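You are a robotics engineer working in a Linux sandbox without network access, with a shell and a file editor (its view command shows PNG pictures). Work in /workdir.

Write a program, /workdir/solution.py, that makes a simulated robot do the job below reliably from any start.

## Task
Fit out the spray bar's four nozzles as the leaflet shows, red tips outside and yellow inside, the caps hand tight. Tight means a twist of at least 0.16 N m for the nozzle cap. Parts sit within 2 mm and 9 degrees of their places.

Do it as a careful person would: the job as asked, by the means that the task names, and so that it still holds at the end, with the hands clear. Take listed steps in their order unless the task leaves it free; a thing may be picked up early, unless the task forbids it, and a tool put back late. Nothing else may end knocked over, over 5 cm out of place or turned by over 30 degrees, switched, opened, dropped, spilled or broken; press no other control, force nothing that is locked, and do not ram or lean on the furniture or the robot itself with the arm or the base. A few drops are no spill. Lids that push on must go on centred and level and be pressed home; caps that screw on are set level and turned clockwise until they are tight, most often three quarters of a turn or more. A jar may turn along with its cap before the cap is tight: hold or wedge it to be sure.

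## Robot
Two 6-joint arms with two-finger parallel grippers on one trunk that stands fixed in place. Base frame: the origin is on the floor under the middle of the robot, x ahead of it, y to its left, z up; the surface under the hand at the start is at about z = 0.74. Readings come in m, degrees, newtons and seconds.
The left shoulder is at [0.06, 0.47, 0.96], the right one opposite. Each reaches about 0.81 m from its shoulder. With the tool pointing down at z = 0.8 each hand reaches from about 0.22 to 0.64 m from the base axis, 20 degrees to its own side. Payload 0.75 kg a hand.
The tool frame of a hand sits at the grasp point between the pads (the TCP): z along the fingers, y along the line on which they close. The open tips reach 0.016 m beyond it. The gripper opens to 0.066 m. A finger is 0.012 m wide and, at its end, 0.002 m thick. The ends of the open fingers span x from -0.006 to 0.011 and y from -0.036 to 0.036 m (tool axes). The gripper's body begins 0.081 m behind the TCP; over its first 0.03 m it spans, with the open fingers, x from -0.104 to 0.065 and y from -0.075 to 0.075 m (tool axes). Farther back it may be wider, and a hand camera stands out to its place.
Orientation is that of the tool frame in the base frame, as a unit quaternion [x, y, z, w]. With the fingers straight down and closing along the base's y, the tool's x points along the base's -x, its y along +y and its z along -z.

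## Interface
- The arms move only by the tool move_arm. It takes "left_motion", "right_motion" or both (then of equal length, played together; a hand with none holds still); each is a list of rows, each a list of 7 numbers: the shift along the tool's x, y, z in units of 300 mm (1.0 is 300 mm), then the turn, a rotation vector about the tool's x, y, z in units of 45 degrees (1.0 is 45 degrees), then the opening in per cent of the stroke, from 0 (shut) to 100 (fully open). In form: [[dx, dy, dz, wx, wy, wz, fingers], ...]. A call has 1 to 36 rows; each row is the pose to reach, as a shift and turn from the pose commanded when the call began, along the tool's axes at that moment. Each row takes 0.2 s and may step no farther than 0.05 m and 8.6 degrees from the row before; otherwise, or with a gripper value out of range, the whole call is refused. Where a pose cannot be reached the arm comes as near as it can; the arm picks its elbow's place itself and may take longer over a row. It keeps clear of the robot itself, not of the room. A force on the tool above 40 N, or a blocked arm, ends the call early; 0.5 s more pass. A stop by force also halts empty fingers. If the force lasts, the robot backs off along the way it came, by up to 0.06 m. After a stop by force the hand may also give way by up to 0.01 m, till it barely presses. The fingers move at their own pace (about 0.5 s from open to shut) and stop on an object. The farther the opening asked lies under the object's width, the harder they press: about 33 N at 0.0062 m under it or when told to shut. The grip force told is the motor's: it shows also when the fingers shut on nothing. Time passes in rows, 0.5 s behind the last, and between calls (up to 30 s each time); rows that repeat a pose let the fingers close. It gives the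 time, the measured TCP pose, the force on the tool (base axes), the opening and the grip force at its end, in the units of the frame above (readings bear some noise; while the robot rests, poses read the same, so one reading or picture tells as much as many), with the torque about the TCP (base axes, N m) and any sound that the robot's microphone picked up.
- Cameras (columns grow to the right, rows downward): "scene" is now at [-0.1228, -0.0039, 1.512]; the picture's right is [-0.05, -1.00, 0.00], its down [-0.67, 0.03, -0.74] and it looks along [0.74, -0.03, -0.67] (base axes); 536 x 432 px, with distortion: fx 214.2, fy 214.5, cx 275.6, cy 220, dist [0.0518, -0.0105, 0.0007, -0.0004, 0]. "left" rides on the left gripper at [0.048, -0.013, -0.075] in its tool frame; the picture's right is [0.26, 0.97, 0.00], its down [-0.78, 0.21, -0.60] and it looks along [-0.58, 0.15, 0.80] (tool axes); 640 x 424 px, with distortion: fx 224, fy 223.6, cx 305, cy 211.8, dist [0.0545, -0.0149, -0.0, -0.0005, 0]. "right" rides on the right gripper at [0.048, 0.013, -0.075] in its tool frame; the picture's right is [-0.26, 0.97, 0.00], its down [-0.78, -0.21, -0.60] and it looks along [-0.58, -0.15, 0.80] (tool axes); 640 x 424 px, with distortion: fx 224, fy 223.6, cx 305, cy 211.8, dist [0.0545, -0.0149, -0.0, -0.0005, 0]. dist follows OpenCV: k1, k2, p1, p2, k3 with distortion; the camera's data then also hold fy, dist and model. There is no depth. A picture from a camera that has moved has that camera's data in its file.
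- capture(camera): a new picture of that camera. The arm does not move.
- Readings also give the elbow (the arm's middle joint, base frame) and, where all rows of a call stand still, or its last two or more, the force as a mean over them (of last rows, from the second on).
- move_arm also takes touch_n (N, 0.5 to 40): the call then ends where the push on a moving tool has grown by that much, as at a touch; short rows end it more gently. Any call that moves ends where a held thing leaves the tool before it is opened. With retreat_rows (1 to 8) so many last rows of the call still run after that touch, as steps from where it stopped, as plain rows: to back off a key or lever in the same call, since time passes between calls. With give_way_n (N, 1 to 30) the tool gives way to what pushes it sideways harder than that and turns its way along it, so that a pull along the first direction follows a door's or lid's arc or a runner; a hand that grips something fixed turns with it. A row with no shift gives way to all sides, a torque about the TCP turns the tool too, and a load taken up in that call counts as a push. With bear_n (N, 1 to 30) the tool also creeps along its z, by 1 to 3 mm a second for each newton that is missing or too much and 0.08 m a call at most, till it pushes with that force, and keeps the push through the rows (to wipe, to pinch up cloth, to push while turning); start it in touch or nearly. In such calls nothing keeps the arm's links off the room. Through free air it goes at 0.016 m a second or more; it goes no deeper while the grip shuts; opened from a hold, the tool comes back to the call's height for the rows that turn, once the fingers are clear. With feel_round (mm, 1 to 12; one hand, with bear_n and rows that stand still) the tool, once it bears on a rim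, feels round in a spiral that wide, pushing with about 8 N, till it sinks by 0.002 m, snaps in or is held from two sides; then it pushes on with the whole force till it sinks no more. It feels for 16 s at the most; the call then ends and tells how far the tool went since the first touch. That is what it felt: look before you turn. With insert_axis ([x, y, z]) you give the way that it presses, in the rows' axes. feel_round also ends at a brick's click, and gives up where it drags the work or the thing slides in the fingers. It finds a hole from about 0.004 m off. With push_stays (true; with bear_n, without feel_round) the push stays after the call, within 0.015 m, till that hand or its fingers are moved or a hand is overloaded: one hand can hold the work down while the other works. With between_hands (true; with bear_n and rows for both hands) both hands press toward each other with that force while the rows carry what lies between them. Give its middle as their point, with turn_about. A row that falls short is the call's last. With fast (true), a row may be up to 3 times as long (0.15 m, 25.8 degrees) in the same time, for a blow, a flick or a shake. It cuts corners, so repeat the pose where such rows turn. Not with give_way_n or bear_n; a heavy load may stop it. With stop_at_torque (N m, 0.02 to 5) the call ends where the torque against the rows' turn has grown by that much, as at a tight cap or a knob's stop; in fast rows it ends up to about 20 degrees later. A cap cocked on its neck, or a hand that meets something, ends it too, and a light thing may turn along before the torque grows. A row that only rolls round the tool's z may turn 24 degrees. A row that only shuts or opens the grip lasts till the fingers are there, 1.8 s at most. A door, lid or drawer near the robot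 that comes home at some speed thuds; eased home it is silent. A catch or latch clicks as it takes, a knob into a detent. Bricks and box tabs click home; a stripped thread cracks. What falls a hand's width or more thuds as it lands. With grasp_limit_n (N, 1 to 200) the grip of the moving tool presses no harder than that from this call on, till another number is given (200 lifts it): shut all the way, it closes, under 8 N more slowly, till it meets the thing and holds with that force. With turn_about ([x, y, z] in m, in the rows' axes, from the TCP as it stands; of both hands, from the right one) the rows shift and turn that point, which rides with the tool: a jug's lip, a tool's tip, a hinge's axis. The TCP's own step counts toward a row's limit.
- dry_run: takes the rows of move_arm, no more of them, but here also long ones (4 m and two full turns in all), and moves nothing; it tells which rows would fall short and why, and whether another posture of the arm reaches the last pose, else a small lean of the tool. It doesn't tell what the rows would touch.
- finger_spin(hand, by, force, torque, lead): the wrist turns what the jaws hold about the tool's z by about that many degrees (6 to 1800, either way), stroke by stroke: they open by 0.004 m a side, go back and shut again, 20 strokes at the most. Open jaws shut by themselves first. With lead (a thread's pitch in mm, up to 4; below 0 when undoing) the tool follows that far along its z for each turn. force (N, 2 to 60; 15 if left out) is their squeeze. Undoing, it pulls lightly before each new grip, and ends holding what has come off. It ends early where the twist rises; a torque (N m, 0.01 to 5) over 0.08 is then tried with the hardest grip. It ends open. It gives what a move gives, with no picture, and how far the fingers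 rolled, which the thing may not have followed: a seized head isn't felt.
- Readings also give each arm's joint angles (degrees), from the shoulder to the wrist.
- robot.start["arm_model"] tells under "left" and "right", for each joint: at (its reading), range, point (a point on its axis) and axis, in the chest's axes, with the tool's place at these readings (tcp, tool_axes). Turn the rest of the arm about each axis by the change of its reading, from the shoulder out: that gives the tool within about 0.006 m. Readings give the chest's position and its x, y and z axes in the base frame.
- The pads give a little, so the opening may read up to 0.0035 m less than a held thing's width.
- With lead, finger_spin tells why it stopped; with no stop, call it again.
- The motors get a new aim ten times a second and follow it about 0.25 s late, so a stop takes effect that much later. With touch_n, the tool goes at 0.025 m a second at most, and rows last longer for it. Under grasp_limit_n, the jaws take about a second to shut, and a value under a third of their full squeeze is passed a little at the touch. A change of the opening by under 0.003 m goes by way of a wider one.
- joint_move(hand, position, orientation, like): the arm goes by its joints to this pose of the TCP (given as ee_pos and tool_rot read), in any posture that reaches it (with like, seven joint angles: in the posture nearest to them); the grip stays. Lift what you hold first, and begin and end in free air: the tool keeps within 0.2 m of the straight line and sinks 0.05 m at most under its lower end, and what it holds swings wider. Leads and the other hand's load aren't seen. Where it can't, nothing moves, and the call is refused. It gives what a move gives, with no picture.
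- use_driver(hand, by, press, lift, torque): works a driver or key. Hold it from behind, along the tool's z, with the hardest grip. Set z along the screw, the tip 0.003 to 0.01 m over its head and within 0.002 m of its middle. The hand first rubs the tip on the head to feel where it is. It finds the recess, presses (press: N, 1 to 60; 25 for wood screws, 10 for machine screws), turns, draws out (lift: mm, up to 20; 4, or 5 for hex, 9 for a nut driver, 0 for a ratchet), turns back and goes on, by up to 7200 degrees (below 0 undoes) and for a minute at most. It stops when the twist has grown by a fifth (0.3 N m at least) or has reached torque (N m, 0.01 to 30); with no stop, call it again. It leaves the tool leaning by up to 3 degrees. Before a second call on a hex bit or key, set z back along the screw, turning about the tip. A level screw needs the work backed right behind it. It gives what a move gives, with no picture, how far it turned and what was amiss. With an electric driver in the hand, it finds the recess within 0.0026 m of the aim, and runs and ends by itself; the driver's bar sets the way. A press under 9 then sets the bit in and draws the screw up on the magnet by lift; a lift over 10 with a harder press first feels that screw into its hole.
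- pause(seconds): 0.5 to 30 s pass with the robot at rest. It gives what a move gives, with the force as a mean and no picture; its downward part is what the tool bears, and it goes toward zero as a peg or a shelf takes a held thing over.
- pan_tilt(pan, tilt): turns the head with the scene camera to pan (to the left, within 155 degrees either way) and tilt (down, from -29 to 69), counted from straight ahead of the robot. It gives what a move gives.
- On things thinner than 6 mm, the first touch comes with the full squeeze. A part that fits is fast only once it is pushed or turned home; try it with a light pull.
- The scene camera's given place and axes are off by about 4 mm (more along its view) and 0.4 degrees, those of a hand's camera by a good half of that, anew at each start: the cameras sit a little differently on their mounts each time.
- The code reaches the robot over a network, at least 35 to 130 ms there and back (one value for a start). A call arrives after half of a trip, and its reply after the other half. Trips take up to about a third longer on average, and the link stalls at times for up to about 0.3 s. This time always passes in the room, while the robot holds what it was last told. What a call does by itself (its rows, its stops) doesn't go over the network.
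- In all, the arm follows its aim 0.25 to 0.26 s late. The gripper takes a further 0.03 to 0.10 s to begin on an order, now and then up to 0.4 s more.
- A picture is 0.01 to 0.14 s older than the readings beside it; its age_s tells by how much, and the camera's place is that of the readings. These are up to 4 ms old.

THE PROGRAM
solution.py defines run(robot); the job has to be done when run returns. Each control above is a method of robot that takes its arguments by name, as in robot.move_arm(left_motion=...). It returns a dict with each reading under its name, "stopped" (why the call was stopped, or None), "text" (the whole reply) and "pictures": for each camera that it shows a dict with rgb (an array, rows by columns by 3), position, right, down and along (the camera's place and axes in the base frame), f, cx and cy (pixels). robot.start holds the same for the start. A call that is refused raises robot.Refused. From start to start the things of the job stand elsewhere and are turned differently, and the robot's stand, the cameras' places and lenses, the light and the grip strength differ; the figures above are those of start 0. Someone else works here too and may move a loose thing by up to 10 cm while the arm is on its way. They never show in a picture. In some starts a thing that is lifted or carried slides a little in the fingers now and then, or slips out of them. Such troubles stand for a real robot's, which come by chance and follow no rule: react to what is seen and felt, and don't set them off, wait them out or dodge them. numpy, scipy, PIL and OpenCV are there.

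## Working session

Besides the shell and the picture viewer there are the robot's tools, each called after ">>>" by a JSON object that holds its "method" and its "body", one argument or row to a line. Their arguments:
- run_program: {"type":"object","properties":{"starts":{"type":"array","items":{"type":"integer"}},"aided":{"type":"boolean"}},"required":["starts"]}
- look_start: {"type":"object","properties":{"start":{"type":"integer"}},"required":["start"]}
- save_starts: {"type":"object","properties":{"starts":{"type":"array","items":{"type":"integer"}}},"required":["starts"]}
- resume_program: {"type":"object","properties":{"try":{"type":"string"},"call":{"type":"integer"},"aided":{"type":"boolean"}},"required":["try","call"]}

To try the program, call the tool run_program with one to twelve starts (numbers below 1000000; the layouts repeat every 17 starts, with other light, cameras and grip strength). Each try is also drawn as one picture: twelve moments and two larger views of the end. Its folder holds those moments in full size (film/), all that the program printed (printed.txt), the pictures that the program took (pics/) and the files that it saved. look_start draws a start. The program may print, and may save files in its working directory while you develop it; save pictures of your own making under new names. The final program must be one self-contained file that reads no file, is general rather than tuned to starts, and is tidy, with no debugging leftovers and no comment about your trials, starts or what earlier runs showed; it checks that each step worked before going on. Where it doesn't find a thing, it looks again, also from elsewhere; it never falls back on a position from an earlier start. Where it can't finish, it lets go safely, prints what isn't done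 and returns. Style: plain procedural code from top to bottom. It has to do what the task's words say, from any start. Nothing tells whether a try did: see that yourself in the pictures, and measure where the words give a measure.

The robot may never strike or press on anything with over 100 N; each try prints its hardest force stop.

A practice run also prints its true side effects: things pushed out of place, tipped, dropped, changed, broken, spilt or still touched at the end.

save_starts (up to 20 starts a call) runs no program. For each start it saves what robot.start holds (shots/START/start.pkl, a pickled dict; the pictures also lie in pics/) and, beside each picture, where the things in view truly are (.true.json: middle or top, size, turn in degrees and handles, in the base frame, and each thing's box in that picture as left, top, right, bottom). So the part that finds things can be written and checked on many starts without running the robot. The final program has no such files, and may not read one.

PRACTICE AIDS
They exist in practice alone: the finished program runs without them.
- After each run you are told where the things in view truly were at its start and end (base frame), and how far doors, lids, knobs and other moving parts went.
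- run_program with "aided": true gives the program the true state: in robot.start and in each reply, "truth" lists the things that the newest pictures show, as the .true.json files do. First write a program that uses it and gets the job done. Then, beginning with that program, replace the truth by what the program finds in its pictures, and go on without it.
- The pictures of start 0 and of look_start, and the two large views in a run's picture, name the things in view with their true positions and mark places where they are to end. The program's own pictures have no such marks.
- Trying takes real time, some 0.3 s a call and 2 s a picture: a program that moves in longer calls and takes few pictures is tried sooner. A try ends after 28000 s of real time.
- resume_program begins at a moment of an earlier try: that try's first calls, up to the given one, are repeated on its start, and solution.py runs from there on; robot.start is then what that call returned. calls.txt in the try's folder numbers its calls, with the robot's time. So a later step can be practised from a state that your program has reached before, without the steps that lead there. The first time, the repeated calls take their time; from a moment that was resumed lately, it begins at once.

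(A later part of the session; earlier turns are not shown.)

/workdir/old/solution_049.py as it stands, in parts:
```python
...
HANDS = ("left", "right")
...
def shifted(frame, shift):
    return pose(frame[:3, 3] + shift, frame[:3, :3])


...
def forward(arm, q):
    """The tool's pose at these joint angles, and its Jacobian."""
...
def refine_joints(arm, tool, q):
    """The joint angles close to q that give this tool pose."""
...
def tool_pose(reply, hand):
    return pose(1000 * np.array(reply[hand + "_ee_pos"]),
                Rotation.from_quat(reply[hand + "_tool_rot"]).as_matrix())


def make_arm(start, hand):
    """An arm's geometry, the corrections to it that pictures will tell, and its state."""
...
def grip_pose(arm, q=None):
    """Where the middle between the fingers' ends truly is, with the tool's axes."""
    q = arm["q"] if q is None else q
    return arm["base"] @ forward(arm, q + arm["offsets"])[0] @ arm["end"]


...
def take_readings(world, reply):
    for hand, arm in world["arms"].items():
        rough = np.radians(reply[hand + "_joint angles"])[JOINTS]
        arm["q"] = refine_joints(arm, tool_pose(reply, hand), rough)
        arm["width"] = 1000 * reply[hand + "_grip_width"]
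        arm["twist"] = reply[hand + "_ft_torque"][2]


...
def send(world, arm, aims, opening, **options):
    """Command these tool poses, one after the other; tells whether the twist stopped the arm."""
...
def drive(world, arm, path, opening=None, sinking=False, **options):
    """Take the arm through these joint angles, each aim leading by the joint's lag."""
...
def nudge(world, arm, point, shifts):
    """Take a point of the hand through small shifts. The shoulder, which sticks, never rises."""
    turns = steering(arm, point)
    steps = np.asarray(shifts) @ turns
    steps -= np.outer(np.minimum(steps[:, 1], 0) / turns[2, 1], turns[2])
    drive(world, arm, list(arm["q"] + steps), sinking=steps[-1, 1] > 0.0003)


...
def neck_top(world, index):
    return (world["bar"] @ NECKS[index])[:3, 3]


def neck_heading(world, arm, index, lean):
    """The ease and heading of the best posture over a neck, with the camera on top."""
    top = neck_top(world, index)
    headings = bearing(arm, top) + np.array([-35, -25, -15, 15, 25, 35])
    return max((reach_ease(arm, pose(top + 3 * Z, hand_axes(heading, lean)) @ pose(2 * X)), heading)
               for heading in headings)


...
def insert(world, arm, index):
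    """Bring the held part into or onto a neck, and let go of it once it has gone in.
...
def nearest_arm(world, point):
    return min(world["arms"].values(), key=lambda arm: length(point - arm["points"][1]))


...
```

```bash
cd /workdir && cp old/solution_049.py solution.py; d=$(ls -d runs/055*); tail -22 $d/notes.txt; cat > t63.py <<'E'
import sys,pickle,glob,numpy as np,importlib.util
sp=importlib.util.spec_from_file_location('S','old/solution_049.py'); S=importlib.util.module_from_spec(sp); sp.loader.exec_module(S)
st=pickle.load(open(sorted(glob.glob('shots/*/start.pkl'))[0],'rb'))
arms={h:S.make_arm(st,h) for h in S.HANDS}
np.set_printoptions(precision=1,suppress=True,linewidth=200)
f=open(sys.argv[1]+'/log.pkl','rb')
while True:
    try: e=pickle.load(f)
    except EOFError: break
    if int(sys.argv[2])<=e['call']<=int(sys.argv[3]):
        a=arms[e['hand']]; r=e['reply']; h=e['hand']
        if e['kind']=='look': print(e['call'],'look'); continue
        print(e['call'],h,r['time'],'q',np.degrees(e['q']),'aimq',np.degrees(S.refine_joints(a,e['aim'],e['q'])),'aim-tcp',e['aim'][:3,3]-1000*np.array(r[h+'_ee_pos']),'F',r[h+'_wrist_force'],r['stopped'])
E
python3 t63.py $d 218 246
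```

```text
  neck 74 [-0.61 -0.16  0.4   0.04 -0.   -0.09] bar [75.48  0.08] 146 0.56
   top [571.66  56.73 808.61] foot [-7.75  0.07  4.71] err [-0.75  0.38  1.38] 1
  down core 0 [ 0.42 -0.14 -4.64] left 0.69 75 T:cor 581,54,809 t8 y4;str 581,55,784 t0 y0
  open 76 T:cor 580,55,800 t0 y1;str 581,55,784 t0 y0
  on neck 77 core 0.69 [-0.13 -0.09  0.88] other 0.72 [-0.23 -0.32  8.04] 3.99 T:cor 580,55,800 t0 y1
  tilt 77 [129.    42.82  29.22] [(0, 0.781), (0, 0.781)]
STEP 6 core 2 call 225 time 389.7
  direct 12.0
  refit 79 0.88 [-0.16  0.5   0.08]
  refit 80 0.87 [-0.02 -0.2  -0.  ]
  pick right core [ 0 32  0] err [ 1.08 -0.37 -0.67] 1 T:cor 420,11,758 t0 y33
  closed 13.3
  in hand 81 0.67 [0.95 0.06 0.97] turn -1.06 T:cor 580,-34,830 t8 y101;str 580,-35,784 t0 y90
  neck 81 [-0.2  -0.08 -0.19 -0.03  0.01  0.07] bar [75.37 -0.01] 99 0.55
   top [571.35 -33.32 809.19] foot [-6.19  0.24  5.53] err [1.24 1.23 1.19] 1
  in hand 82 0.75 [1.31 0.03 0.13] turn -0.9 T:cor 579,-36,820 t9 y101;str 580,-35,784 t0 y90
  neck 82 [-0.25 -0.26  0.09 -0.06 -0.01  0.08] bar [75.35 -0.33] 95 0.6
   top [571.33 -33.4  808.92] foot [-6.23 -0.19  5.49] err [-0.25 -0.19 -0.79] 1
  down core 0 [ 1.07 -1.14 -4.01] left 1.42 83 T:cor 582,-35,808 t9 y101
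  open 84 T:cor 580,-36,800 t0 y102;str 580,-35,784 t0 y90
  on neck 85 core 0.75 [-0.06 -0.34  0.52] other 0.66 [-0.11 -1.03  8.54] 11.57 T:cor 580,-36,800 t0 y102
  tilt 85 [70.16 35.35 20.93] [(0, 0.781), (0, 0.781)]
218 look
219 left 384.9 q [  41.2   55.6   48.9   -8.6   47.9 -159.1] aimq [  41.1   54.9   48.8   -8.6   47.6 -159. ] aim-tcp [ 2.5 -1.8  9.6] F [0.8, -1.1, 1.9] None
220 look
221 left 386.3 q [  41.2   53.7   49.2   -8.2   49.1 -159.5] aimq [  41.1   51.5   47.9   -8.1   49.5 -159.7] aim-tcp [ 6.1 -4.3 34.3] F [1.2, -0.1, -2.9] None
222 left 387.9 q [  42.2   46.4   61.9  -13.8   38.6 -154.9] aimq [  42.3   43.9   62.1  -14.3   37.9 -154.5] aim-tcp [ 3.1 -3.5 28.2] F [7.6, -7.1, -1.2] None
223 look
224 left 389.7 q [  45.2   33.5   85.7  -20.7   28.7 -145.2] aimq [  45.    31.4   85.9  -20.9   28.1 -145. ] aim-tcp [ 3.8 -1.1 22.1] F [5.1, -5.3, -1.8] None
225 look
226 left 398.3 q [  3.9  -7.8 116.7  -1.6  63.6 -21.8] aimq [  3.5  -9.  116.7  -1.4  63.8 -21.7] aim-tcp [-0.7  1.6  6.8] F [5.6, -0.1, -0.5] None
227 left 400.1 q [ -2.8 -13.4 121.    1.2  68.8  -4.3] aimq [ -2.5 -14.7 121.1   1.3  68.9  -3.7] aim-tcp [-1.2 -1.4  5.5] F [4.3, 0.9, -0.7] None
228 right 408.0 q [  62.6   43.4   65.6  -33.6   58.6 -100.2] aimq [  62.5   43.3   64.2  -34.    58.5 -100.5] aim-tcp [4.3 4.9 9. ] F [-3.4, -6.3, 0.3] None
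229 right 409.6 q [ 64.3  51.5  65.1 -37.4  52.3 -98.1] aimq [ 64.2  50.8  65.5 -37.9  51.8 -97.6] aim-tcp [1.6 1.5 6.4] F [-0.4, -2.1, 1.8] None
230 look
231 right 411.2 q [ 64.3  53.3  65.4 -38.5  50.7 -96.3] aimq [ 64.3  52.7  65.5 -38.8  50.2 -96.1] aim-tcp [1.2 2.9 6.2] F [-0.2, 0.9, 2.7] None
232 look
233 right 412.3 q [ 64.3  53.8  65.3 -38.5  50.  -95.7] aimq [ 64.3  53.2  65.2 -39.   49.8 -95.5] aim-tcp [2.7 3.2 8.5] F [-1.0, -1.8, 1.5] None
234 right 413.7 q [ 64.4  53.9  65.3 -38.7  50.  -95.8] aimq [ 64.3  53.2  65.2 -39.   49.8 -95.5] aim-tcp [2.7 2.8 8.8] F [-2.4, -4.9, 2.3] None
235 right 415.1 q [ 64.2  50.8  65.8 -37.5  52.1 -97.6] aimq [ 64.1  48.5  65.5 -37.5  52.1 -97.9] aim-tcp [ 3.   6.2 24.9] F [2.9, 6.0, -3.0] None
236 right 423.0 q [ 51.   51.4  48.  -13.2  60.7  33.5] aimq [ 50.8  50.8  47.3 -13.2  60.6  33.9] aim-tcp [ 3.6  2.3 11. ] F [-6.4, -8.1, 0.0] None
237 right 429.6 q [ 38.8  60.5  34.7   6.6  59.9 159.2] aimq [ 38.7  60.1  34.4   6.6  59.9 159.3] aim-tcp [1.9 0.8 6.2] F [1.6, 1.2, 2.1] None
238 look
239 right 431.2 q [ 38.8  61.2  34.8   6.4  59.9 159.1] aimq [ 38.7  60.7  34.3   6.3  59.5 159. ] aim-tcp [ 3.6  2.1 10. ] F [-4.9, -3.0, 2.2] None
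240 look
241 right 432.4 q [ 38.8  61.9  34.4   6.4  59.3 159.2] aimq [ 38.7  61.1  34.4   6.3  58.9 158.8] aim-tcp [2.6 1.3 9.7] F [-1.8, -2.5, 0.7] None
242 right 434.8 q [ 38.7  62.7  34.4   6.3  58.4 159.1] aimq [ 38.7  62.1  33.9   6.7  58.2 158.9] aim-tcp [ 2.   3.3 10.3] F [2.4, 0.5, 2.4] None
243 look
244 right 436.4 q [ 38.8  62.8  34.8   6.5  58.2 159.1] aimq [ 38.7  62.1  33.9   6.7  58.2 158.9] aim-tcp [ 3.6  3.2 14.5] F [-9.3, -7.0, -0.8] None
245 look
246 right 438.7 q [ 38.7  60.9  32.5   6.5  61.  159.3] aimq [ 38.7  58.6  32.7   6.1  60.6 159.5] aim-tcp [ 3.5  2.1 26.1] F [-2.7, -0.2, -1.4] None
```

```bash
cd /workdir && cat > solution.py <<'E'
import numpy as np
from scipy.spatial.transform import Rotation as R
def show(tag, r):
    print(tag, r["time"], r["right_ee_pos"], r["right_tool_rot"], r["right_joint angles"], r["right_wrist_force"], r["stopped"], [(k, r[k]) for k in r if "reach" in k])
def run(robot):
    s = robot.start
    show("start", s)
    M = R.from_quat(s["right_tool_rot"]).as_matrix()
    show("pause", robot.pause(seconds=2))
    back = np.array([-0.78, -0.62, 0.25])
    for step in (2, 2, 2, 4, 10, 10):
        d = M.T @ back * step / 300
        show(step, robot.move_arm(right_motion=[[*(d * k / 4).tolist(), 0, 0, 0, 0] for k in (1, 2, 3, 4, 4, 4)]))
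E
```

```text
(no output)
```

>>> {"method": "resume_program", "body": {
  "try": "050_start4002",
  "call": 238
}}

```text
start 4002: the program ran to its end; ended at 473 s after 7 calls; force stops 0; side effects: bar core1 is still touched; picture: runs/056_start4002/film.png
truly, at the start (base frame, m): nozzle strainer middle [0.48, 0.346, 0.752], turned 98.0 degrees; swirl core middle [0.42, 0.011, 0.758], turned 33.0 degrees; red spray tip middle [0.37, -0.09, 0.761], turned 18.0 degrees; nozzle strainer middle [0.371, 0.149, 0.766], turned 126.0 degrees; nozzle strainer middle [0.398, 0.309, 0.766], turned 160.0 degrees; swirl core middle [0.544, 0.326, 0.758], turned -88.0 degrees; yellow spray tip middle [0.384, -0.026, 0.761], turned -114.0 degrees; nozzle strainer middle [0.532, 0.193, 0.766], turned 164.0 degrees; swirl core middle [0.338, 0.232, 0.744], turned 26.0 degrees; red spray tip middle [0.375, 0.085, 0.761], turned 48.0 degrees; nozzle cap middle [0.515, -0.334, 0.749], turned -174.0 degrees; nozzle cap middle [0.579, -0.209, 0.763], turned -114.0 degrees; nozzle cap middle [0.435, -0.059, 0.763], turned -154.0 degrees; nozzle cap middle [0.418, -0.286, 0.763], turned 91.0 degrees; blue spray tip middle [0.49, -0.05, 0.761], turned -90.0 degrees; blue spray tip middle [0.49, -0.234, 0.761], turned -90.0 degrees
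truly, at the end (base frame, m): swirl core middle [0.42, 0.011, 0.758], turned 33.0 degrees; red spray tip middle [0.37, -0.09, 0.761], turned 18.0 degrees; swirl core middle [0.56, -0.047, 0.808], turned -20.0 degrees; nozzle strainer middle [0.58, -0.035, 0.784], turned -120.0 degrees; red spray tip middle [0.375, 0.085, 0.761], turned 48.0 degrees; nozzle cap middle [0.515, -0.334, 0.749], turned -174.0 degrees; nozzle cap middle [0.579, -0.209, 0.763], turned -115.0 degrees; nozzle cap middle [0.435, -0.059, 0.763], turned -154.0 degrees; nozzle cap middle [0.418, -0.286, 0.763], turned 91.0 degrees; spray bar pipe middle [0.595, 0.01, 0.781], turned -90.0 degrees; spray bar board middle [0.505, 0.01, 0.752], turned -90.0 degrees; spray bar leaflet middle [0.774, -0.008, 0.873], turned -91.0 degrees; spark plug packet middle [0.48, -0.475, 0.75], turned -6.0 degrees
start 459.6 [0.5813, -0.0272, 0.8658] [0.855, 0.466, 0.207, -0.09] [38.6, 66.1, 0.0, 20.4, 6.4, 68.0, 160.3] [-10.2, -8.0, 6.2] None []
pause 462.2 [0.5811, -0.0273, 0.8653] [0.855, 0.467, 0.207, -0.091] [38.6, 66.1, 0.0, 20.5, 6.4, 68.0, 160.3] [-11.6, -8.7, 6.9] None []
2 464.1 [0.5756, -0.0314, 0.8335] [0.861, 0.466, 0.184, -0.088] [38.6, 67.2, 0.0, 23.7, 6.6, 66.4, 160.3] [0.5, 1.2, 2.3] None []
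2 465.9 [0.5738, -0.033, 0.8264] [0.861, 0.467, 0.183, -0.087] [38.6, 66.0, 0.0, 27.4, 6.8, 64.0, 159.9] [9.5, 7.1, 4.0] None []
2 467.6 [0.5725, -0.0338, 0.8264] [0.861, 0.466, 0.184, -0.089] [38.6, 64.8, 0.0, 29.9, 6.9, 62.7, 159.8] [12.1, 9.7, 2.6] None []
4 469.4 [0.5676, -0.0354, 0.828] [0.861, 0.466, 0.183, -0.089] [38.7, 62.4, 0.0, 34.3, 7.0, 60.7, 159.6] [10.8, 8.8, 3.2] None []
10 471.2 [0.5611, -0.041, 0.8293] [0.862, 0.465, 0.184, -0.089] [38.7, 58.6, 0.0, 41.6, 7.2, 57.2, 159.3] [12.3, 9.9, 2.8] None []
10 473.1 [0.549, -0.051, 0.8222] [0.864, 0.466, 0.17, -0.085] [38.7, 55.6, 0.0, 48.5, 7.4, 55.1, 158.8] [8.1, 6.6, -1.5] None []
```

>>> {"method": "resume_program", "body": {
  "try": "050_start4002",
  "call": 233
}}

```text
start 4002: the program ran to its end; ended at 464 s after 7 calls; force stops 0; side effects: bar core1 is still touched; picture: runs/057_start4002/film.png
truly, at the start (base frame, m): nozzle strainer middle [0.48, 0.346, 0.752], turned 98.0 degrees; swirl core middle [0.42, 0.011, 0.758], turned 33.0 degrees; red spray tip middle [0.37, -0.09, 0.761], turned 18.0 degrees; nozzle strainer middle [0.371, 0.149, 0.766], turned 126.0 degrees; nozzle strainer middle [0.398, 0.309, 0.766], turned 160.0 degrees; swirl core middle [0.544, 0.326, 0.758], turned -88.0 degrees; yellow spray tip middle [0.384, -0.026, 0.761], turned -114.0 degrees; nozzle strainer middle [0.532, 0.193, 0.766], turned 164.0 degrees; swirl core middle [0.338, 0.232, 0.744], turned 26.0 degrees; red spray tip middle [0.375, 0.085, 0.761], turned 48.0 degrees; nozzle cap middle [0.515, -0.334, 0.749], turned -174.0 degrees; nozzle cap middle [0.579, -0.209, 0.763], turned -114.0 degrees; nozzle cap middle [0.435, -0.059, 0.763], turned -154.0 degrees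; nozzle cap middle [0.418, -0.286, 0.763], turned 91.0 degrees; blue spray tip middle [0.49, -0.05, 0.761], turned -90.0 degrees; blue spray tip middle [0.49, -0.234, 0.761], turned -90.0 degrees
truly, at the end (base frame, m): nozzle strainer middle [0.58, 0.146, 0.784], turned -138.0 degrees; swirl core middle [0.42, 0.011, 0.758], turned 33.0 degrees; red spray tip middle [0.37, -0.09, 0.761], turned 18.0 degrees; nozzle strainer middle [0.58, -0.124, 0.784], turned 121.0 degrees; swirl core middle [0.555, -0.056, 0.816], turned 7.0 degrees; nozzle strainer middle [0.58, 0.056, 0.784], turned 27.0 degrees; swirl core middle [0.58, 0.146, 0.8], turned -24.0 degrees; yellow spray tip middle [0.384, -0.026, 0.761], turned -114.0 degrees; nozzle strainer middle [0.58, -0.034, 0.784], turned -118.0 degrees; swirl core middle [0.58, 0.055, 0.8], turned 177.0 degrees; red spray tip middle [0.375, 0.085, 0.761], turned 48.0 degrees; nozzle cap middle [0.515, -0.334, 0.749], turned -174.0 degrees; nozzle cap middle [0.579, -0.209, 0.763], turned -114.0 degrees; nozzle cap middle [0.435, -0.059, 0.763], turned -154.0 degrees; nozzle cap middle [0.418, -0.286, 0.763], turned 91.0 degrees; blue spray tip middle [0.49, -0.05, 0.761], turned -90.0 degrees
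truly, parts that move: service kit box left front ear turns from 90 (shut) to 0 (open) degrees: -0 at the start, -0 to -0 on the way, -0 at the end
start 450.2 [0.574, -0.0344, 0.8398] [0.86, 0.466, 0.192, -0.084] [38.7, 63.1, 0.0, 30.8, 6.1, 62.6, 160.0] [5.0, 2.9, 0.4] None []
pause 452.8 [0.5737, -0.0345, 0.8394] [0.86, 0.466, 0.191, -0.083] [38.7, 63.1, 0.0, 30.9, 6.1, 62.5, 160.0] [3.8, 2.6, 0.0] None []
2 454.6 [0.5714, -0.0359, 0.8314] [0.86, 0.468, 0.187, -0.082] [38.7, 62.9, 0.0, 32.8, 6.1, 61.5, 159.7] [10.2, 8.5, 0.2] None []
2 456.4 [0.5691, -0.0374, 0.8319] [0.86, 0.468, 0.186, -0.082] [38.7, 61.8, 0.0, 34.8, 6.2, 60.6, 159.7] [11.2, 8.7, 0.1] None []
2 458.2 [0.5681, -0.0385, 0.832] [0.86, 0.467, 0.187, -0.082] [38.7, 60.9, 0.0, 36.6, 6.2, 59.6, 159.7] [10.9, 9.5, -0.2] None []
4 460.0 [0.5644, -0.0413, 0.8325] [0.861, 0.467, 0.185, -0.082] [38.7, 59.2, 0.0, 39.7, 6.3, 58.4, 159.5] [10.3, 9.5, 0.3] None []
10 461.8 [0.5546, -0.0492, 0.832] [0.861, 0.469, 0.181, -0.081] [38.8, 55.4, 0.0, 47.2, 6.5, 55.2, 158.9] [9.5, 8.3, -1.6] None []
10 463.6 [0.5481, -0.0542, 0.8346] [0.861, 0.469, 0.178, -0.08] [38.8, 53.1, 0.0, 51.2, 6.6, 53.9, 158.7] [9.7, 7.6, -1.5] None []
```

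```bash
cd /workdir && cp old/solution_049.py solution.py
```

```text
(no output)
```

```bash
cd /workdir && cat > x56.py <<'E'


def run(robot):
    start = dict(robot.start)
    picture = robot.capture(camera="right")["pictures"]["right"]
    start["pictures"] = {"left": picture, "right": picture}
    world = {"robot": robot, "arms": {hand: make_arm(start, hand) for hand in HANDS}}
    take_readings(world, start)
    arm = world["arms"]["right"]
    arm["opening"] = 0
    arm["aim"] = tool_pose(start, "right")
    send(world, arm, [shifted(arm["aim"], k * np.array([-3, -2.4, 5])) for k in range(1, 9)], None)
    np.set_printoptions(precision=1, suppress=True, linewidth=200)
    for elbow in (42, 38, 36, 34.5, 33, 31.5, 30, 28):
        q = np.radians([38.7, 59.0 - 0.62 * (elbow - 31), elbow, 6.2, 62.6 - 0.38 * (elbow - 31), 160])
        safe = np.radians([38.7, 45, 50, 6.2, 57, 160])
        aim = forward(arm, safe)[0]
        reply = robot.joint_move(hand="right", position=(aim[:3, 3] / 1000).tolist(), orientation=Rotation.from_matrix(aim[:3, :3]).as_quat().tolist(), like=np.degrees(np.insert(safe, 2, 0.0)).tolist())
        arm["aim"] = aim
        take_readings(world, reply)
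        up = q - np.radians([0, 2.5, 0, 0, -2.5, 0])
        drive(world, arm, [*np.linspace(arm["q"], up, 10), *np.linspace(up, q, 3)])
        seen = [(np.degrees(arm["q"][2]), grip_pose(arm)[2, 3])]
        for k in range(7):
            if arm["q"][2] < 0.40:
                break
            nudge(world, arm, np.zeros(3), [[np.cos(2.5 * k), np.sin(2.5 * k), -1.5]] * 2)
            seen.append((np.degrees(arm["q"][2]), grip_pose(arm)[2, 3]))
        print(elbow, *np.transpose(seen))
        drive(world, arm, list(np.linspace(arm["q"], safe, 16)))
E
cat old/solution_049.py x56.py > solution.py
cat runs/04[0-27]*/notes.txt | grep "  pick" | awk '{gsub(/[][]/," "); print $3, $5}' | sort | uniq -c; sed -n 1096,1103p solution.py; sed -n 1138,1157p solution.py; grep -n "SLANT =" solution.py; sed -n 1577,1680p old/solution_049.py
```

```text
      3 cap -15.
      2 cap -38.
      4 cap 24
     18 cap 30
    110 cap 32
      2 cap 33.
      7 cap 37
      3 cap 40
      5 cap 40.
      1 cap 41
      5 cap 8.
      2 core -15.
      3 core 22.
      7 core 24
      8 core 30
    129 core 32
      2 core 33.
     18 core 37
      3 core 41
      4 core 8.
      4 red 0
      1 red 105
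      1 red 120
      2 red 135
      1 red 15
      3 red 150
      1 red 165
      4 red 180
      2 red 195
      1 red 210
      2 red 225
      1 red 24
      2 red 240
      2 red 255
      5 red 270
      7 red 30
      2 red 300
      1 red 304.
      1 red 306.
     13 red 32
      1 red 33.
      2 red 330
     11 red 345
      1 red 40
      1 red 60
      1 strainer -15.
      1 strainer -28.
      3 strainer -38.
      1 strainer -45.
      5 strainer 22.
      9 strainer 30
    129 strainer 32
     12 strainer 33.
     13 strainer 37
     12 strainer 40
     15 strainer 40.
      8 strainer 41
     12 strainer 8.
      5 yellow 0
      1 yellow 105
      1 yellow 15
      1 yellow 150
      4 yellow 180
      1 yellow 210
      1 yellow 240
      4 yellow 255
      4 yellow 270
      3 yellow 285
      1 yellow 30
      3 yellow 300
      2 yellow 315
     10 yellow 32
      3 yellow 330
     15 yellow 345
      3 yellow 37
      1 yellow 41
      1 yellow 75
      1 yellow 90
def merit(world, arm, grip, width, points):
    """How good a pose is to take or leave a part in; minus infinity if it can't be taken."""
    if headroom(world, arm, grip, width) < 0.5 or (easy := reach_ease(arm, grip)) < 3:
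        return -np.inf
    room = clearance(grip, width, points)
    return 0.3 * min(easy, 15) + 1.5 * min(room, 5) + 8 * min(room - 2, 0)


def plan_grasp(world, arm, part, leans, shifts=(0,)):
    """The best grasp with one of these leans and shifts, and its merit."""
    place, kind, choices = part["place"], part["kind"], [(-np.inf, ())]
    points = obstacles(world, place[:3, 3], part)
    headings = range(0, 360, 15) if is_level(part) else azimuth(place[:3, 2]) + np.r_[0:360:7.5]
    for heading, lean, ahead in product(headings, leans, shifts):
        skew = abs(90 - angle_between(turn(Z, heading) @ Y, place[:3, 2]))
        if skew > (7 if kind == "strainer" and not is_level(part) else 24):
            continue
        upright = lean_to_stand(part, heading, lean)
        beyond = abs(upright - np.clip(upright, *LEAN_RANGE))
        grip = grasp_on(part, (heading, lean, ahead))
        misses = sum(length((grip - other) / (1, 1, 1, 20)) < 1 for other in arm["tried"])
        cost = (0.15 * skew + 0.06 * abs(lean - 32) + (0.7 + 0.9 * is_level(part)) * abs(ahead)
                + 4 * misses + 0.15 * beyond + 3 * (beyond > TOPPLE[kind] - 7))
        choices.append((merit(world, arm, grip, open_width(kind), points) - cost,
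                        (heading, lean, ahead)))
    return max(choices)


1050:SLANT = by_kind(strainer=0, core=-8, tip=-8, cap=0)  # as it enters a neck
def likelihood(world, part):
    """A part's score, less if it is far from the board or if the hands have sought it in vain."""
    centre = part["place"][:3, 3]
    tries = sum(length(grip[:3, 3] - centre) < 20
                for arm in world["arms"].values() for grip in arm["tried"])
    return part["score"] - 0.001 * max(beyond_board(world, centre) - 70, 0) - 0.04 * min(tries, 3)


def choose_part(world, kind, count):
    """The leftmost of the likeliest parts of a kind, as the necks are served from the left."""
    parts = [part for part in world["parts"]
             if part["kind"] == kind and part["score"] > LEAST_SCORE]
    if not parts:
        raise RuntimeError(f"no loose {kind} was found")
    parts.sort(key=lambda part: -likelihood(world, part))
    sure = [part for part in parts[:count] if part["score"] > SURE_SCORE]
    return max(sure or parts[:1], key=lambda part: part["place"][1, 3])


def best_grasp(world, part, leans, shifts=(0,)):
    """The best arm, with the merit of its grasp and the grasp, given the leans for each hand."""
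    plans = {hand: plan_grasp(world, arm, part, leans[hand], shifts)
             for hand, arm in world["arms"].items()}
    hand = max(HANDS, key=plans.get)
    return world["arms"][hand], *plans[hand]


def restand(world, part, index):
    """Move a part that can't be fitted as it is: more upright, and nearer to the neck's arm."""
    upright = tilt_of(part["place"]) <= 20
    leans = (-15, 8, 30) if upright else (-45, -38, -28, -15, 8, 22, 33, 40)
    arm, value, grasp = best_grasp(world, part, dict.fromkeys(HANDS, leans), (-3, 0, 3))
    if value == -np.inf:
        raise RuntimeError(f"a {part['kind']} is out of reach")
    pick(world, arm, part, grasp)
    arm["tried"].append(grasp_on(part, grasp))
    taker = nearest_arm(world, neck_top(world, index))
    wanted = world["board"][:3, 3] * (1, 0, 1) + (-90, 110 * SIDE[arm["hand"]] * (taker is arm), 0)
    set_down(world, arm, wanted, taker, fitting_leans(world, taker, part["kind"], index))


def bring_part(world, kind, index, count):
    """Put a loose part on a neck, or else bring it a step nearer to that."""
    part = choose_part(world, kind, count)
    centre, upright = part["place"][:3, 3], tilt_of(part["place"]) <= 20
    at_edge = -3 < beyond_board(world, centre) < 13
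    if not part["inspected"] and (not upright or at_edge or part["score"] < SURE_SCORE):
        return inspect(world, nearest_arm(world, centre), part)
    leans = {hand: fitting_leans(world, arm, kind, index) if upright else []
             for hand, arm in world["arms"].items()}
    arm, value, grasp = best_grasp(world, part, leans)
    if value < 4:
        return restand(world, part, index)
    pick(world, arm, part, grasp)
    world["neck_visited"] = True
    if insert(world, arm, index):
        world.update(turned=0.0, stops=0, tight=False)
    else:
        set_down(world, arm, centre)


def check_neck(world, kind, index):
    """Tell whether a part sits as it should; if not, take it off again or screw it on further."""
    views = views_of_neck(world, index)
    part = judge_seat(views, world["bar"] @ NECKS[index], kind)
    way = bar_tilt(world, views, 1.0 if part is None else 0.75)
    if way:
        world["tight"] = False
        right_bar(world, index, way)
        return False
    if kind == "core" and part is not None:
        world["core_checks"] += 1
        wedged = not part["seated"] and world["core_checks"] % 4 != 0
        doubtful = part["score"] < 0.66 and world["core_checks"] == 1
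        if wedged or doubtful:
            press_level(world, part, index)
            return False
    if part is None or not part["seated"] or world["stops"] > 2 and part["sunk"] < 1:
        world["neck_visited"] = part is not None
        if part is not None:
            restand(world, part, index)
        return False
    if kind != "cap" or world["tight"]:
        return True
    progress = (part["sunk"] / THREAD_DEPTH + min(world["turned"] / THREAD_TURN, 1)) / 2
    seems_home = world["stops"] > 0 and progress > 0.85 - 0.1 * world["stops"]
    world["tight"] = seems_home and tighten(world, index)
    if not world["tight"]:
        screw_on(world, index)
    return False


def clear_hands(world):
    """Put down what is still held, and open the fingers."""
    for arm in world["arms"].values():
        if arm["load"]:
            set_fingers(world, arm, 0)
        if arm["load"] and arm["width"] > 6:
            set_down(world, arm, grip_pose(arm)[:3, 3])
        elif arm["opening"] == 0:
            set_fingers(world, arm, arm["width"] + 12)
        arm["load"] = None
```

>>> {"method": "resume_program", "body": {
  "try": "050_start4002",
  "call": 233
}}

```text
start 4002: the program ran to its end; ended at 572 s after 82 calls; force stops 0; side effects: bar core1 is still touched; picture: runs/058_start4002/film.png
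truly, at the start (base frame, m): nozzle strainer middle [0.48, 0.346, 0.752], turned 98.0 degrees; swirl core middle [0.42, 0.011, 0.758], turned 33.0 degrees; red spray tip middle [0.37, -0.09, 0.761], turned 18.0 degrees; nozzle strainer middle [0.371, 0.149, 0.766], turned 126.0 degrees; nozzle strainer middle [0.398, 0.309, 0.766], turned 160.0 degrees; swirl core middle [0.544, 0.326, 0.758], turned -88.0 degrees; yellow spray tip middle [0.384, -0.026, 0.761], turned -114.0 degrees; nozzle strainer middle [0.532, 0.193, 0.766], turned 164.0 degrees; swirl core middle [0.338, 0.232, 0.744], turned 26.0 degrees; red spray tip middle [0.375, 0.085, 0.761], turned 48.0 degrees; nozzle cap middle [0.515, -0.334, 0.749], turned -174.0 degrees; nozzle cap middle [0.579, -0.209, 0.763], turned -114.0 degrees; nozzle cap middle [0.435, -0.059, 0.763], turned -154.0 degrees; nozzle cap middle [0.418, -0.286, 0.763], turned 91.0 degrees; blue spray tip middle [0.49, -0.05, 0.761], turned -90.0 degrees; blue spray tip middle [0.49, -0.234, 0.761], turned -90.0 degrees
truly, at the end (base frame, m): swirl core middle [0.562, -0.053, 0.907], turned 7.0 degrees; swirl core middle [0.58, 0.146, 0.8], turned -24.0 degrees; nozzle strainer middle [0.58, -0.034, 0.784], turned -118.0 degrees; swirl core middle [0.58, 0.055, 0.8], turned 177.0 degrees; red spray tip middle [0.375, 0.085, 0.761], turned 48.0 degrees; nozzle cap middle [0.515, -0.334, 0.749], turned -174.0 degrees; nozzle cap middle [0.579, -0.209, 0.763], turned -114.0 degrees; nozzle cap middle [0.435, -0.059, 0.763], turned -154.0 degrees; nozzle cap middle [0.418, -0.286, 0.763], turned 91.0 degrees; spray bar pipe middle [0.595, 0.01, 0.781], turned -90.0 degrees; spray bar board middle [0.505, 0.01, 0.752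], turned -90.0 degrees; spray bar leaflet middle [0.774, -0.008, 0.873], turned -91.0 degrees
42 [42.8 43.  42.9 43.  43.  42.8 42.8 43.2] [887.8 882.  876.9 871.4 871.7 866.6 862.6 860.4]
38 [38.7 39.  39.2 39.  39.5 40.  40.3 40.4] [880.5 877.2 874.4 868.9 867.3 863.3 861.2 859. ]
36 [36.5 36.1 36.6 36.8 38.4 39.  39.5 39.5] [881.5 880.7 876.4 869.6 859.3 853.3 848.8 846.3]
34.5 [34.8 35.4 35.3 35.6 35.7 35.9 35.8 35.9] [881.6 877.9 874.5 869.  865.1 858.3 856.  849.5]
33 [34.5 35.7 35.7 34.8 34.5 33.8 33.4 32.7] [876.2 867.6 864.  857.8 855.2 848.6 841.8 835.4]
31.5 [32.2 32.3 32.7 33.4 34.3 35.2 34.9 36.2] [877.  875.5 870.4 863.8 857.3 853.  850.1 842.3]
30 [31.2 30.8 31.1 29.6 30.7 29.8 30.2 31.1] [869.4 864.4 859.  852.4 845.1 842.6 837.9 828.6]
28 [27.3 28.  28.5 28.5 29.6 31.2 31.3 31.6] [872.  865.5 861.4 854.6 839.5 828.4 825.6 819.6]
```

```bash
cd /workdir && cp old/solution_049.py solution.py
```

```text
(no output)
```

```bash
cd /workdir && sed -n 1395,1413p solution.py; sed -n 1475,1576p solution.py; ls runs/047*/*.pkl | head -5; cat > t64.py <<'E'
import glob,re,collections,numpy as np
S=collections.defaultdict(list)
for f in sorted(glob.glob('runs/03[4-9]*/notes.txt')+glob.glob('runs/04[0-27]*/notes.txt')):
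    L=open(f).read().split('\n'); cur=None
    for l in L:
        m=re.match(r'  pick (\w+) ([a-z ]+) \[\s*([-\d.]+)\s+([-\d.]+)',l)
        if m: cur=dict(kind=m[2].split()[-1],lean=float(m[4]),downs=0,tilt=None); continue
        if cur is None: continue
        if l.startswith('  down'): cur['downs']+=1
        if l.startswith('  on neck') and cur['downs']:
            t=re.search({'core':'cor','tip':'(?:red|yel)','strainer':'str','cap':'cap'}[cur['kind']]+r' [-\d]+,[-\d]+,(\d+) t(\d+)',l.split('T:')[-1])
            cur['tilt']=int(t[2]) if t else -1
            S[cur['kind'],cur['lean']].append(cur); cur=None
for k in sorted(S):
    v=S[k]; print(k,len(v),'tries %.2f'%np.mean([c['downs'] for c in v]),'tilted',sum(c['tilt']>5 for c in v),'unknown',sum(c['tilt']<0 for c in v))
E
python3 t64.py
```

```text
def nearest_arm(world, point):
    return min(world["arms"].values(), key=lambda arm: length(point - arm["points"][1]))


def press_level(world, part, index):
    """Free a core that is wedged in a neck: press its high side down with the shut fingers."""
    arm, corner = nearest_arm(world, neck_top(world, index)), FINGER_END[1]
    lean = next((lean for lean in (28, 32, 36) if neck_heading(world, arm, index, lean)[0] > 4), 40)
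    axes = hand_axes(neck_heading(world, arm, index, lean)[1], lean)
    travel(world, arm, pose(neck_top(world, index) + 26 * Z - axes @ corner, axes), 40)
    view = sight(world, arm)
    spot = apply(view["to_arm"], neck_in(world, view, index))
    spot -= 3.5 * unit(part["place"][:3, 2] * (1, 1, 0))
    set_fingers(world, arm, 0, grasp_limit_n=10)
    settle(world, arm, spot + 11 * Z, corner)
    nudge(world, arm, corner, spot - apply(grip_pose(arm), corner) + np.outer(range(9, -6, -1), Z))
    lift_off(world, arm)


def screw_pose(centre, heading, lean):
    return pose(centre + 2.5 * Z, hand_axes(heading, lean)) @ pose(3.5 * Z)


def heading_of(arm):
    return azimuth(np.cross(Z, grip_pose(arm)[:3, 1]))


def plan_strokes(arm, centre):
    """The swing to either side, and the lean, of the longest stroke around a cap."""
    choices, middle = [(0, 0)], bearing(arm, centre) + 180
    for lean in (-25, -32, -38):
        for swing in range(10, 61, 5):
            ends = [screw_pose(centre, middle + side, lean) for side in (-swing, 0, swing + 6)]
            if min(reach_ease(arm, end) for end in ends) > 3:
                choices.append((swing, lean))
    return max(choices)


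def reach_around(world, index, shift=0.0):
    """Bring the open hand that can swing farthest around a neck; gives the arm and its strokes."""
    top = neck_top(world, index)
    arm = max(world["arms"].values(),
              key=lambda arm: (plan_strokes(arm, top), arm is nearest_arm(world, top)))
    (swing, lean), middle = plan_strokes(arm, top), bearing(arm, top) + 180
    make_way(world, arm)
    travel(world, arm, screw_pose(top + 21 * Z, middle + swing + 6, lean), 50)
    view = sight(world, arm)
    centre = apply(view["to_arm"], neck_in(world, view, index)) + SEATS["cap"] * Z + shift
    glide(world, arm, screw_pose(centre + 3 * Z, middle + swing + 6, lean), 46, pace=5)
    return arm, (centre, middle, swing, lean)


def grip_cap(world, arm, centre, middle, swing, lean, squeeze):
    """Swing the open hand back and grip the cap; gives the postures of a clockwise stroke.

    The leaning hand swings around the cap's axis, and follows the cap down its thread.
    """
    centre = centre - THREAD_DEPTH * min(world["turned"] / THREAD_TURN, 1) * Z
    back = [(side, 3) for side in np.arange(wrapped(heading_of(arm) - middle), swing + 6, 6)]
    back += [(swing + side, side / 2) for side in (6, 4, 2, 0)]
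    forth = [(side, 0) for side in np.arange(swing - 5, -swing - 1, -5)]
    back, forth = ([solve_joints(arm, screw_pose(centre + lift * Z, middle + side, lean))
                    for side, lift in way] for way in (back, forth))
    drive(world, arm, back)
    set_fingers(world, arm, 0, grasp_limit_n=squeeze)
    if abs(arm["width"] - 2 * RADII["cap"]) > 5:
        world["neck_visited"] = world["turned"] > 0
        raise RuntimeError("the fingers found no cap on a neck")
    return forth


def screw_on(world, index):
    """Run a cap down its thread, stroke by stroke, till the twist rises."""
    arm, strokes = reach_around(world, index)
    most, stopped = world["turned"] + 1.3 * THREAD_TURN, False
    while not stopped and world["turned"] < most:
        stroke = grip_cap(world, arm, *strokes, 25)
        first = heading_of(arm)
        stopped = drive(world, arm, stroke, stop_at_torque=0.2) or arm["twist"] > TIGHT
        world["turned"] += max(5, wrapped(first - heading_of(arm)))
        set_fingers(world, arm, 46)
    world["stops"] += stopped
    lift_off(world, arm)


def tighten(world, index):
    """Turn a cap on in small steps, with the hardest grip; tells whether it holds the twist.

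    The hand lets go while it still twists, since the least turn back may loosen the cap.
    """
    arm, strokes = reach_around(world, index)
    firmness = 0
    for posture in grip_cap(world, arm, *strokes, 200):
        drive(world, arm, [posture])
        if arm["twist"] < FREE_TWIST:
            firmness = 0
        firmness += (arm["twist"] > TIGHT) + (arm["twist"] > TIGHT + 0.1)
        if firmness > 2:
            break
    set_fingers(world, arm, 46)
    lift_off(world, arm)
    return firmness >= 2


def right_bar(world, index, way):
    """Grip a neck of the bar that is tipped this way, and draw it a little past upright."""
    arm, (centre, middle, _, lean) = reach_around(world, index, 6 * way * X - THREAD_DEPTH * Z)
    glide(world, arm, screw_pose(centre, middle, lean))
    set_fingers(world, arm, 0, grasp_limit_n=25)
    for back in (9, 6):
        glide(world, arm, screw_pose(centre - back * way * X - 2 * Z, middle, lean), pace=1.5)
    set_fingers(world, arm, 46)
    lift_off(world, arm)


# ---------------------------------------------------------------- the job

STEPS = [(kind, index) for kinds in (["strainer"] * 4, ["core"] * 4, TIPS, ["cap"] * 4)
         for index, kind in enumerate(kinds)]


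runs/047_start1010/log.pkl
runs/047_start1010/s0.pkl
runs/047_start1010/s1.pkl
runs/047_start1010/s10.pkl
runs/047_start1010/s11.pklTraceback (most recent call last):
  File "/workdir/t64.py", line 11, in <module>
    t=re.search({'core':'cor','tip':'(?:red|yel)','strainer':'str','cap':'cap'}[cur['kind']]+r' [-\d]+,[-\d]+,(\d+) t(\d+)',l.split('T:')[-1])
                ~~~~~~~~~~~~~~~~~~~~~~~~~~~~~~~~~~~~~~~~~~~~~~~~~~~~~~~~~~~~~~~^^^^^^^^^^^^^
KeyError: 'red'
```

```bash
cd /workdir && sed -i "s/cur=dict(kind=m\[2\].split()\[-1\]/cur=dict(kind={'red':'tip','yellow':'tip'}.get(m[2].split()[-1],m[2].split()[-1])/" t64.py && python3 t64.py; cat > t65.py <<'E'
# ease over each neck, for the calibrated worlds that were saved; and postures in the logs
import sys,pickle,glob,numpy as np,importlib.util
sp=importlib.util.spec_from_file_location('S','old/solution_049.py'); S=importlib.util.module_from_spec(sp); sp.loader.exec_module(S)
seen=set()
for f in sorted(glob.glob('runs/04[0-27]*/s4.pkl')):
    w=pickle.load(open(f,'rb')); s=int(f.split('start')[1].split('/')[0])
    out=''
    for i in range(4):
        top=S.neck_top(w,i); near=S.nearest_arm(w,top); far=[a for a in w['arms'].values() if a is not near][0]
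        e=[S.neck_heading(w,near,i,l)[0] for l in (16,24,29,33)]; g=[S.neck_heading(w,far,i,l)[0] for l in (33,37,41)]
        out+=' | '+' '.join('%2d'%max(x,0) for x in e)+' / '+' '.join('%2d'%max(x,0) for x in g)
    print('%4d L%2d'%(s,s%17),np.round(w['bar'][:2,3]),out)
E
python3 t65.py | sort -k2,3
```

```text
('cap', 24.0) 9 tries 1.22 tilted 0 unknown 0
('cap', 32.0) 210 tries 1.46 tilted 5 unknown 0
('cap', 37.0) 25 tries 4.88 tilted 0 unknown 0
('cap', 41.0) 2 tries 1.50 tilted 0 unknown 0
('core', 24.0) 12 tries 1.08 tilted 3 unknown 0
('core', 32.0) 216 tries 1.27 tilted 4 unknown 0
('core', 37.0) 28 tries 1.57 tilted 0 unknown 0
('core', 41.0) 5 tries 1.20 tilted 0 unknown 0
('strainer', 32.0) 226 tries 1.09 tilted 5 unknown 0
('strainer', 37.0) 20 tries 1.10 tilted 0 unknown 0
('strainer', 41.0) 15 tries 1.13 tilted 0 unknown 0
('tip', 24.0) 7 tries 1.43 tilted 0 unknown 0
('tip', 32.0) 191 tries 1.24 tilted 0 unknown 0
('tip', 37.0) 25 tries 1.24 tilted 0 unknown 0
('tip', 41.0) 5 tries 1.40 tilted 0 unknown 0
 306 L 0 [526. 110.]  | 29 24 21 18 /  0  0  0 | 23 26 25 22 /  0  0  0 | 12 19 22 21 /  0  6 10 |  3 12 16 19 / 11 14 15
 306 L 0 [526. 110.]  | 29 24 21 19 /  0  0  0 | 23 26 25 22 /  0  0  0 | 12 19 22 22 /  0  6 10 |  3 12 16 19 / 11 14 15
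 307 L 1 [525. -43.]  | 15 20 23 23 /  0  0  3 |  0  8 13 16 / 15 17 18 | 15 20 23 23 /  0  0  4 | 25 27 23 21 /  0  0  0
 307 L 1 [526. -43.]  | 15 20 23 23 /  0  0  2 |  0  8 13 16 / 15 17 18 | 15 20 23 23 /  0  0  4 | 25 27 24 21 /  0  0  0
 257 L 2 [581.  14.]  | 13 19 22 22 /  0  0  0 |  0  6 12 15 /  0  0  0 |  0  0  6 10 /  0  0  5 |  8 16 19 21 /  0  0  0
 308 L 2 [582.  12.]  | 13 19 22 22 /  0  0  0 |  0  6 11 15 /  0  0  0 |  0  0  6 10 /  0  0  4 |  8 16 19 21 /  0  0  0
 308 L 2 [582.  13.]  | 13 19 22 22 /  0  0  0 |  0  6 12 15 /  0  0  0 |  0  0  5 10 /  0  0  5 |  8 16 19 21 /  0  0  0
 309 L 3 [576.  10.]  | 13 19 22 22 /  0  0  0 |  0  6 11 15 /  0  0  0 |  0  1  8 12 /  0  0  5 | 10 17 21 21 /  0  0  0
 309 L 3 [577.  11.]  | 13 19 22 22 /  0  0  0 |  0  6 12 15 /  0  0  0 |  0  1  8 11 /  0  0  5 | 10 17 20 21 /  0  0  0
  72 L 4 [529.  61.]  | 25 28 25 22 /  0  0  0 | 15 21 24 24 /  0  0  0 |  0  9 13 16 / 11 15 16 | 12 18 22 23 /  0  0  5
 310 L 4 [528.  60.]  | 25 28 25 22 /  0  0  0 | 16 21 24 24 /  0  0  0 |  0  9 14 17 / 11 14 15 | 12 18 22 23 /  0  0  6
 311 L 5 [579.  13.]  | 13 19 22 22 /  0  0  0 |  0  6 11 14 /  0  0  0 |  0  0  7 11 /  0  0  4 |  9 16 20 21 /  0  0  0
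2011 L 5 [578.  12.]  | 13 19 21 21 /  0  0  0 |  0  7 12 15 /  0  0  0 |  0  0  7 11 /  0  0  5 | 10 17 20 21 /  0  0  0
 312 L 6 [530. -39.]  | 16 21 23 23 /  0  0  0 |  0  8 13 16 / 14 17 17 | 14 19 22 22 /  0  0  4 | 24 27 26 23 /  0  0  0
 228 L 7 [570.  11.]  | 15 20 22 23 /  0  0  0 |  0  9 14 17 /  0  0  0 |  0  3  9 13 /  0  3  8 | 11 18 21 22 /  0  0  0
 228 L 7 [570.  11.]  | 15 20 22 23 /  0  0  0 |  0  9 14 17 /  0  0  0 |  0  3  9 13 /  0  3  8 | 11 18 21 22 /  0  0  0
 330 L 7 [571.  11.]  | 14 20 23 23 /  0  0  0 |  0  9 14 17 /  0  0  0 |  0  3  9 13 /  0  3  7 | 11 18 21 21 /  0  0  0
1010 L 7 [571.  12.]  | 14 20 22 23 /  0  0  0 |  0  9 14 17 /  0  0  0 |  0  3  9 13 /  0  3  8 | 12 18 21 21 /  0  0  0
  76 L 8 [530. -39.]  | 14 20 23 23 /  0  0  0 |  0  7 12 15 / 13 16 16 | 13 19 23 23 /  0  0  3 | 23 27 27 24 /  0  0  0
 314 L 8 [529. -38.]  | 15 20 23 23 /  0  0  0 |  0  7 12 15 / 13 16 16 | 13 19 23 23 /  0  0  3 | 23 26 27 24 /  0  0  0
 247 L 9 [580.   7.]  | 12 17 21 23 /  0  0  0 |  0  5 10 14 /  0  0  0 |  0  1  8 12 /  0  0  3 | 10 17 20 21 /  0  0  0
 332 L 9 [580.   7.]  | 12 18 22 23 /  0  0  0 |  0  5 11 14 /  0  0  0 |  0  2  8 12 /  0  0  3 | 10 17 21 22 /  0  0  0
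 400 L 9 [580.   7.]  | 12 18 22 23 /  0  0  0 |  0  5 10 14 /  0  0  0 |  0  1  8 12 /  0  0  3 | 10 17 20 21 /  0  0  0
 401 L10 [529.  54.]  | 24 27 28 25 /  0  0  0 | 15 20 23 23 /  0  0  0 |  0  8 12 16 / 13 16 17 | 14 19 22 22 /  0  0  4
 316 L10 [530.  55.]  | 24 28 28 25 /  0  0  0 | 15 20 23 23 /  0  0  0 |  0  8 13 16 / 13 16 16 | 13 18 22 22 /  0  0  4
2016 L10 [530.  53.]  | 24 27 28 25 /  0  0  0 | 15 20 23 23 /  0  0  0 |  0  8 13 16 / 13 16 17 | 14 19 22 22 /  0  0  4
 402 L11 [576.  61.]  | 18 23 24 25 /  0  0  0 |  8 15 19 20 /  0  0  0 |  0  0  4  9 /  0  5  9 |  0 10 14 17 /  0  0  0
 334 L11 [577.  63.]  | 18 23 24 25 /  0  0  0 |  7 15 19 20 /  0  0  0 |  0  0  4  8 /  0  5  9 |  0  9 14 17 /  0  0  0
 301 L12 [481.  13.]  | 28 27 23 21 /  0  0  0 | 17 22 24 25 / 12 15 17 | 13 19 23 24 / 17 17 19 | 25 27 28 25 /  0  0  3
 250 L12 [482.  13.]  | 28 27 23 21 /  0  0  0 | 17 22 24 25 / 11 15 17 | 13 19 23 24 / 17 17 19 | 24 28 28 25 /  0  0  3
1015 L12 [483.  14.]  | 28 27 23 21 /  0  0  0 | 17 22 24 25 / 11 14 17 | 13 19 22 23 / 17 17 20 | 24 28 28 25 /  0  0  3
 234 L13 [573.   9.]  | 14 19 22 22 /  0  0  0 |  0  8 13 16 /  0  0  0 |  0  3  9 13 /  0  1  6 | 12 18 22 21 /  0  0  0
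 336 L13 [577.  10.]  | 14 19 22 22 /  0  0  0 |  0  7 12 15 /  0  0  0 |  0  3  9 13 /  0  0  6 | 11 18 21 22 /  0  0  0
 321 L15 [529. -35.]  | 15 21 23 23 /  0  0  0 |  0  8 13 16 / 12 16 16 | 13 18 22 23 /  0  0  4 | 23 27 27 24 /  0  0  0
 237 L16 [579. -43.]  |  2 12 16 19 /  0  0  0 |  0  0  0  3 /  3  8 11 |  2 12 16 19 /  0  0  0 | 16 21 24 24 /  0  0  0
 322 L16 [579. -44.]  |  3 12 16 19 /  0  0  0 |  0  0  0  4 /  4  8 12 |  3 12 16 19 /  0  0  0 | 16 21 24 24 /  0  0  0
 322 L16 [580. -45.]  |  2 12 16 19 /  0  0  0 |  0  0  0  3 /  3  8 11 |  3 12 16 19 /  0  0  0 | 16 21 24 24 /  0  0  0
```

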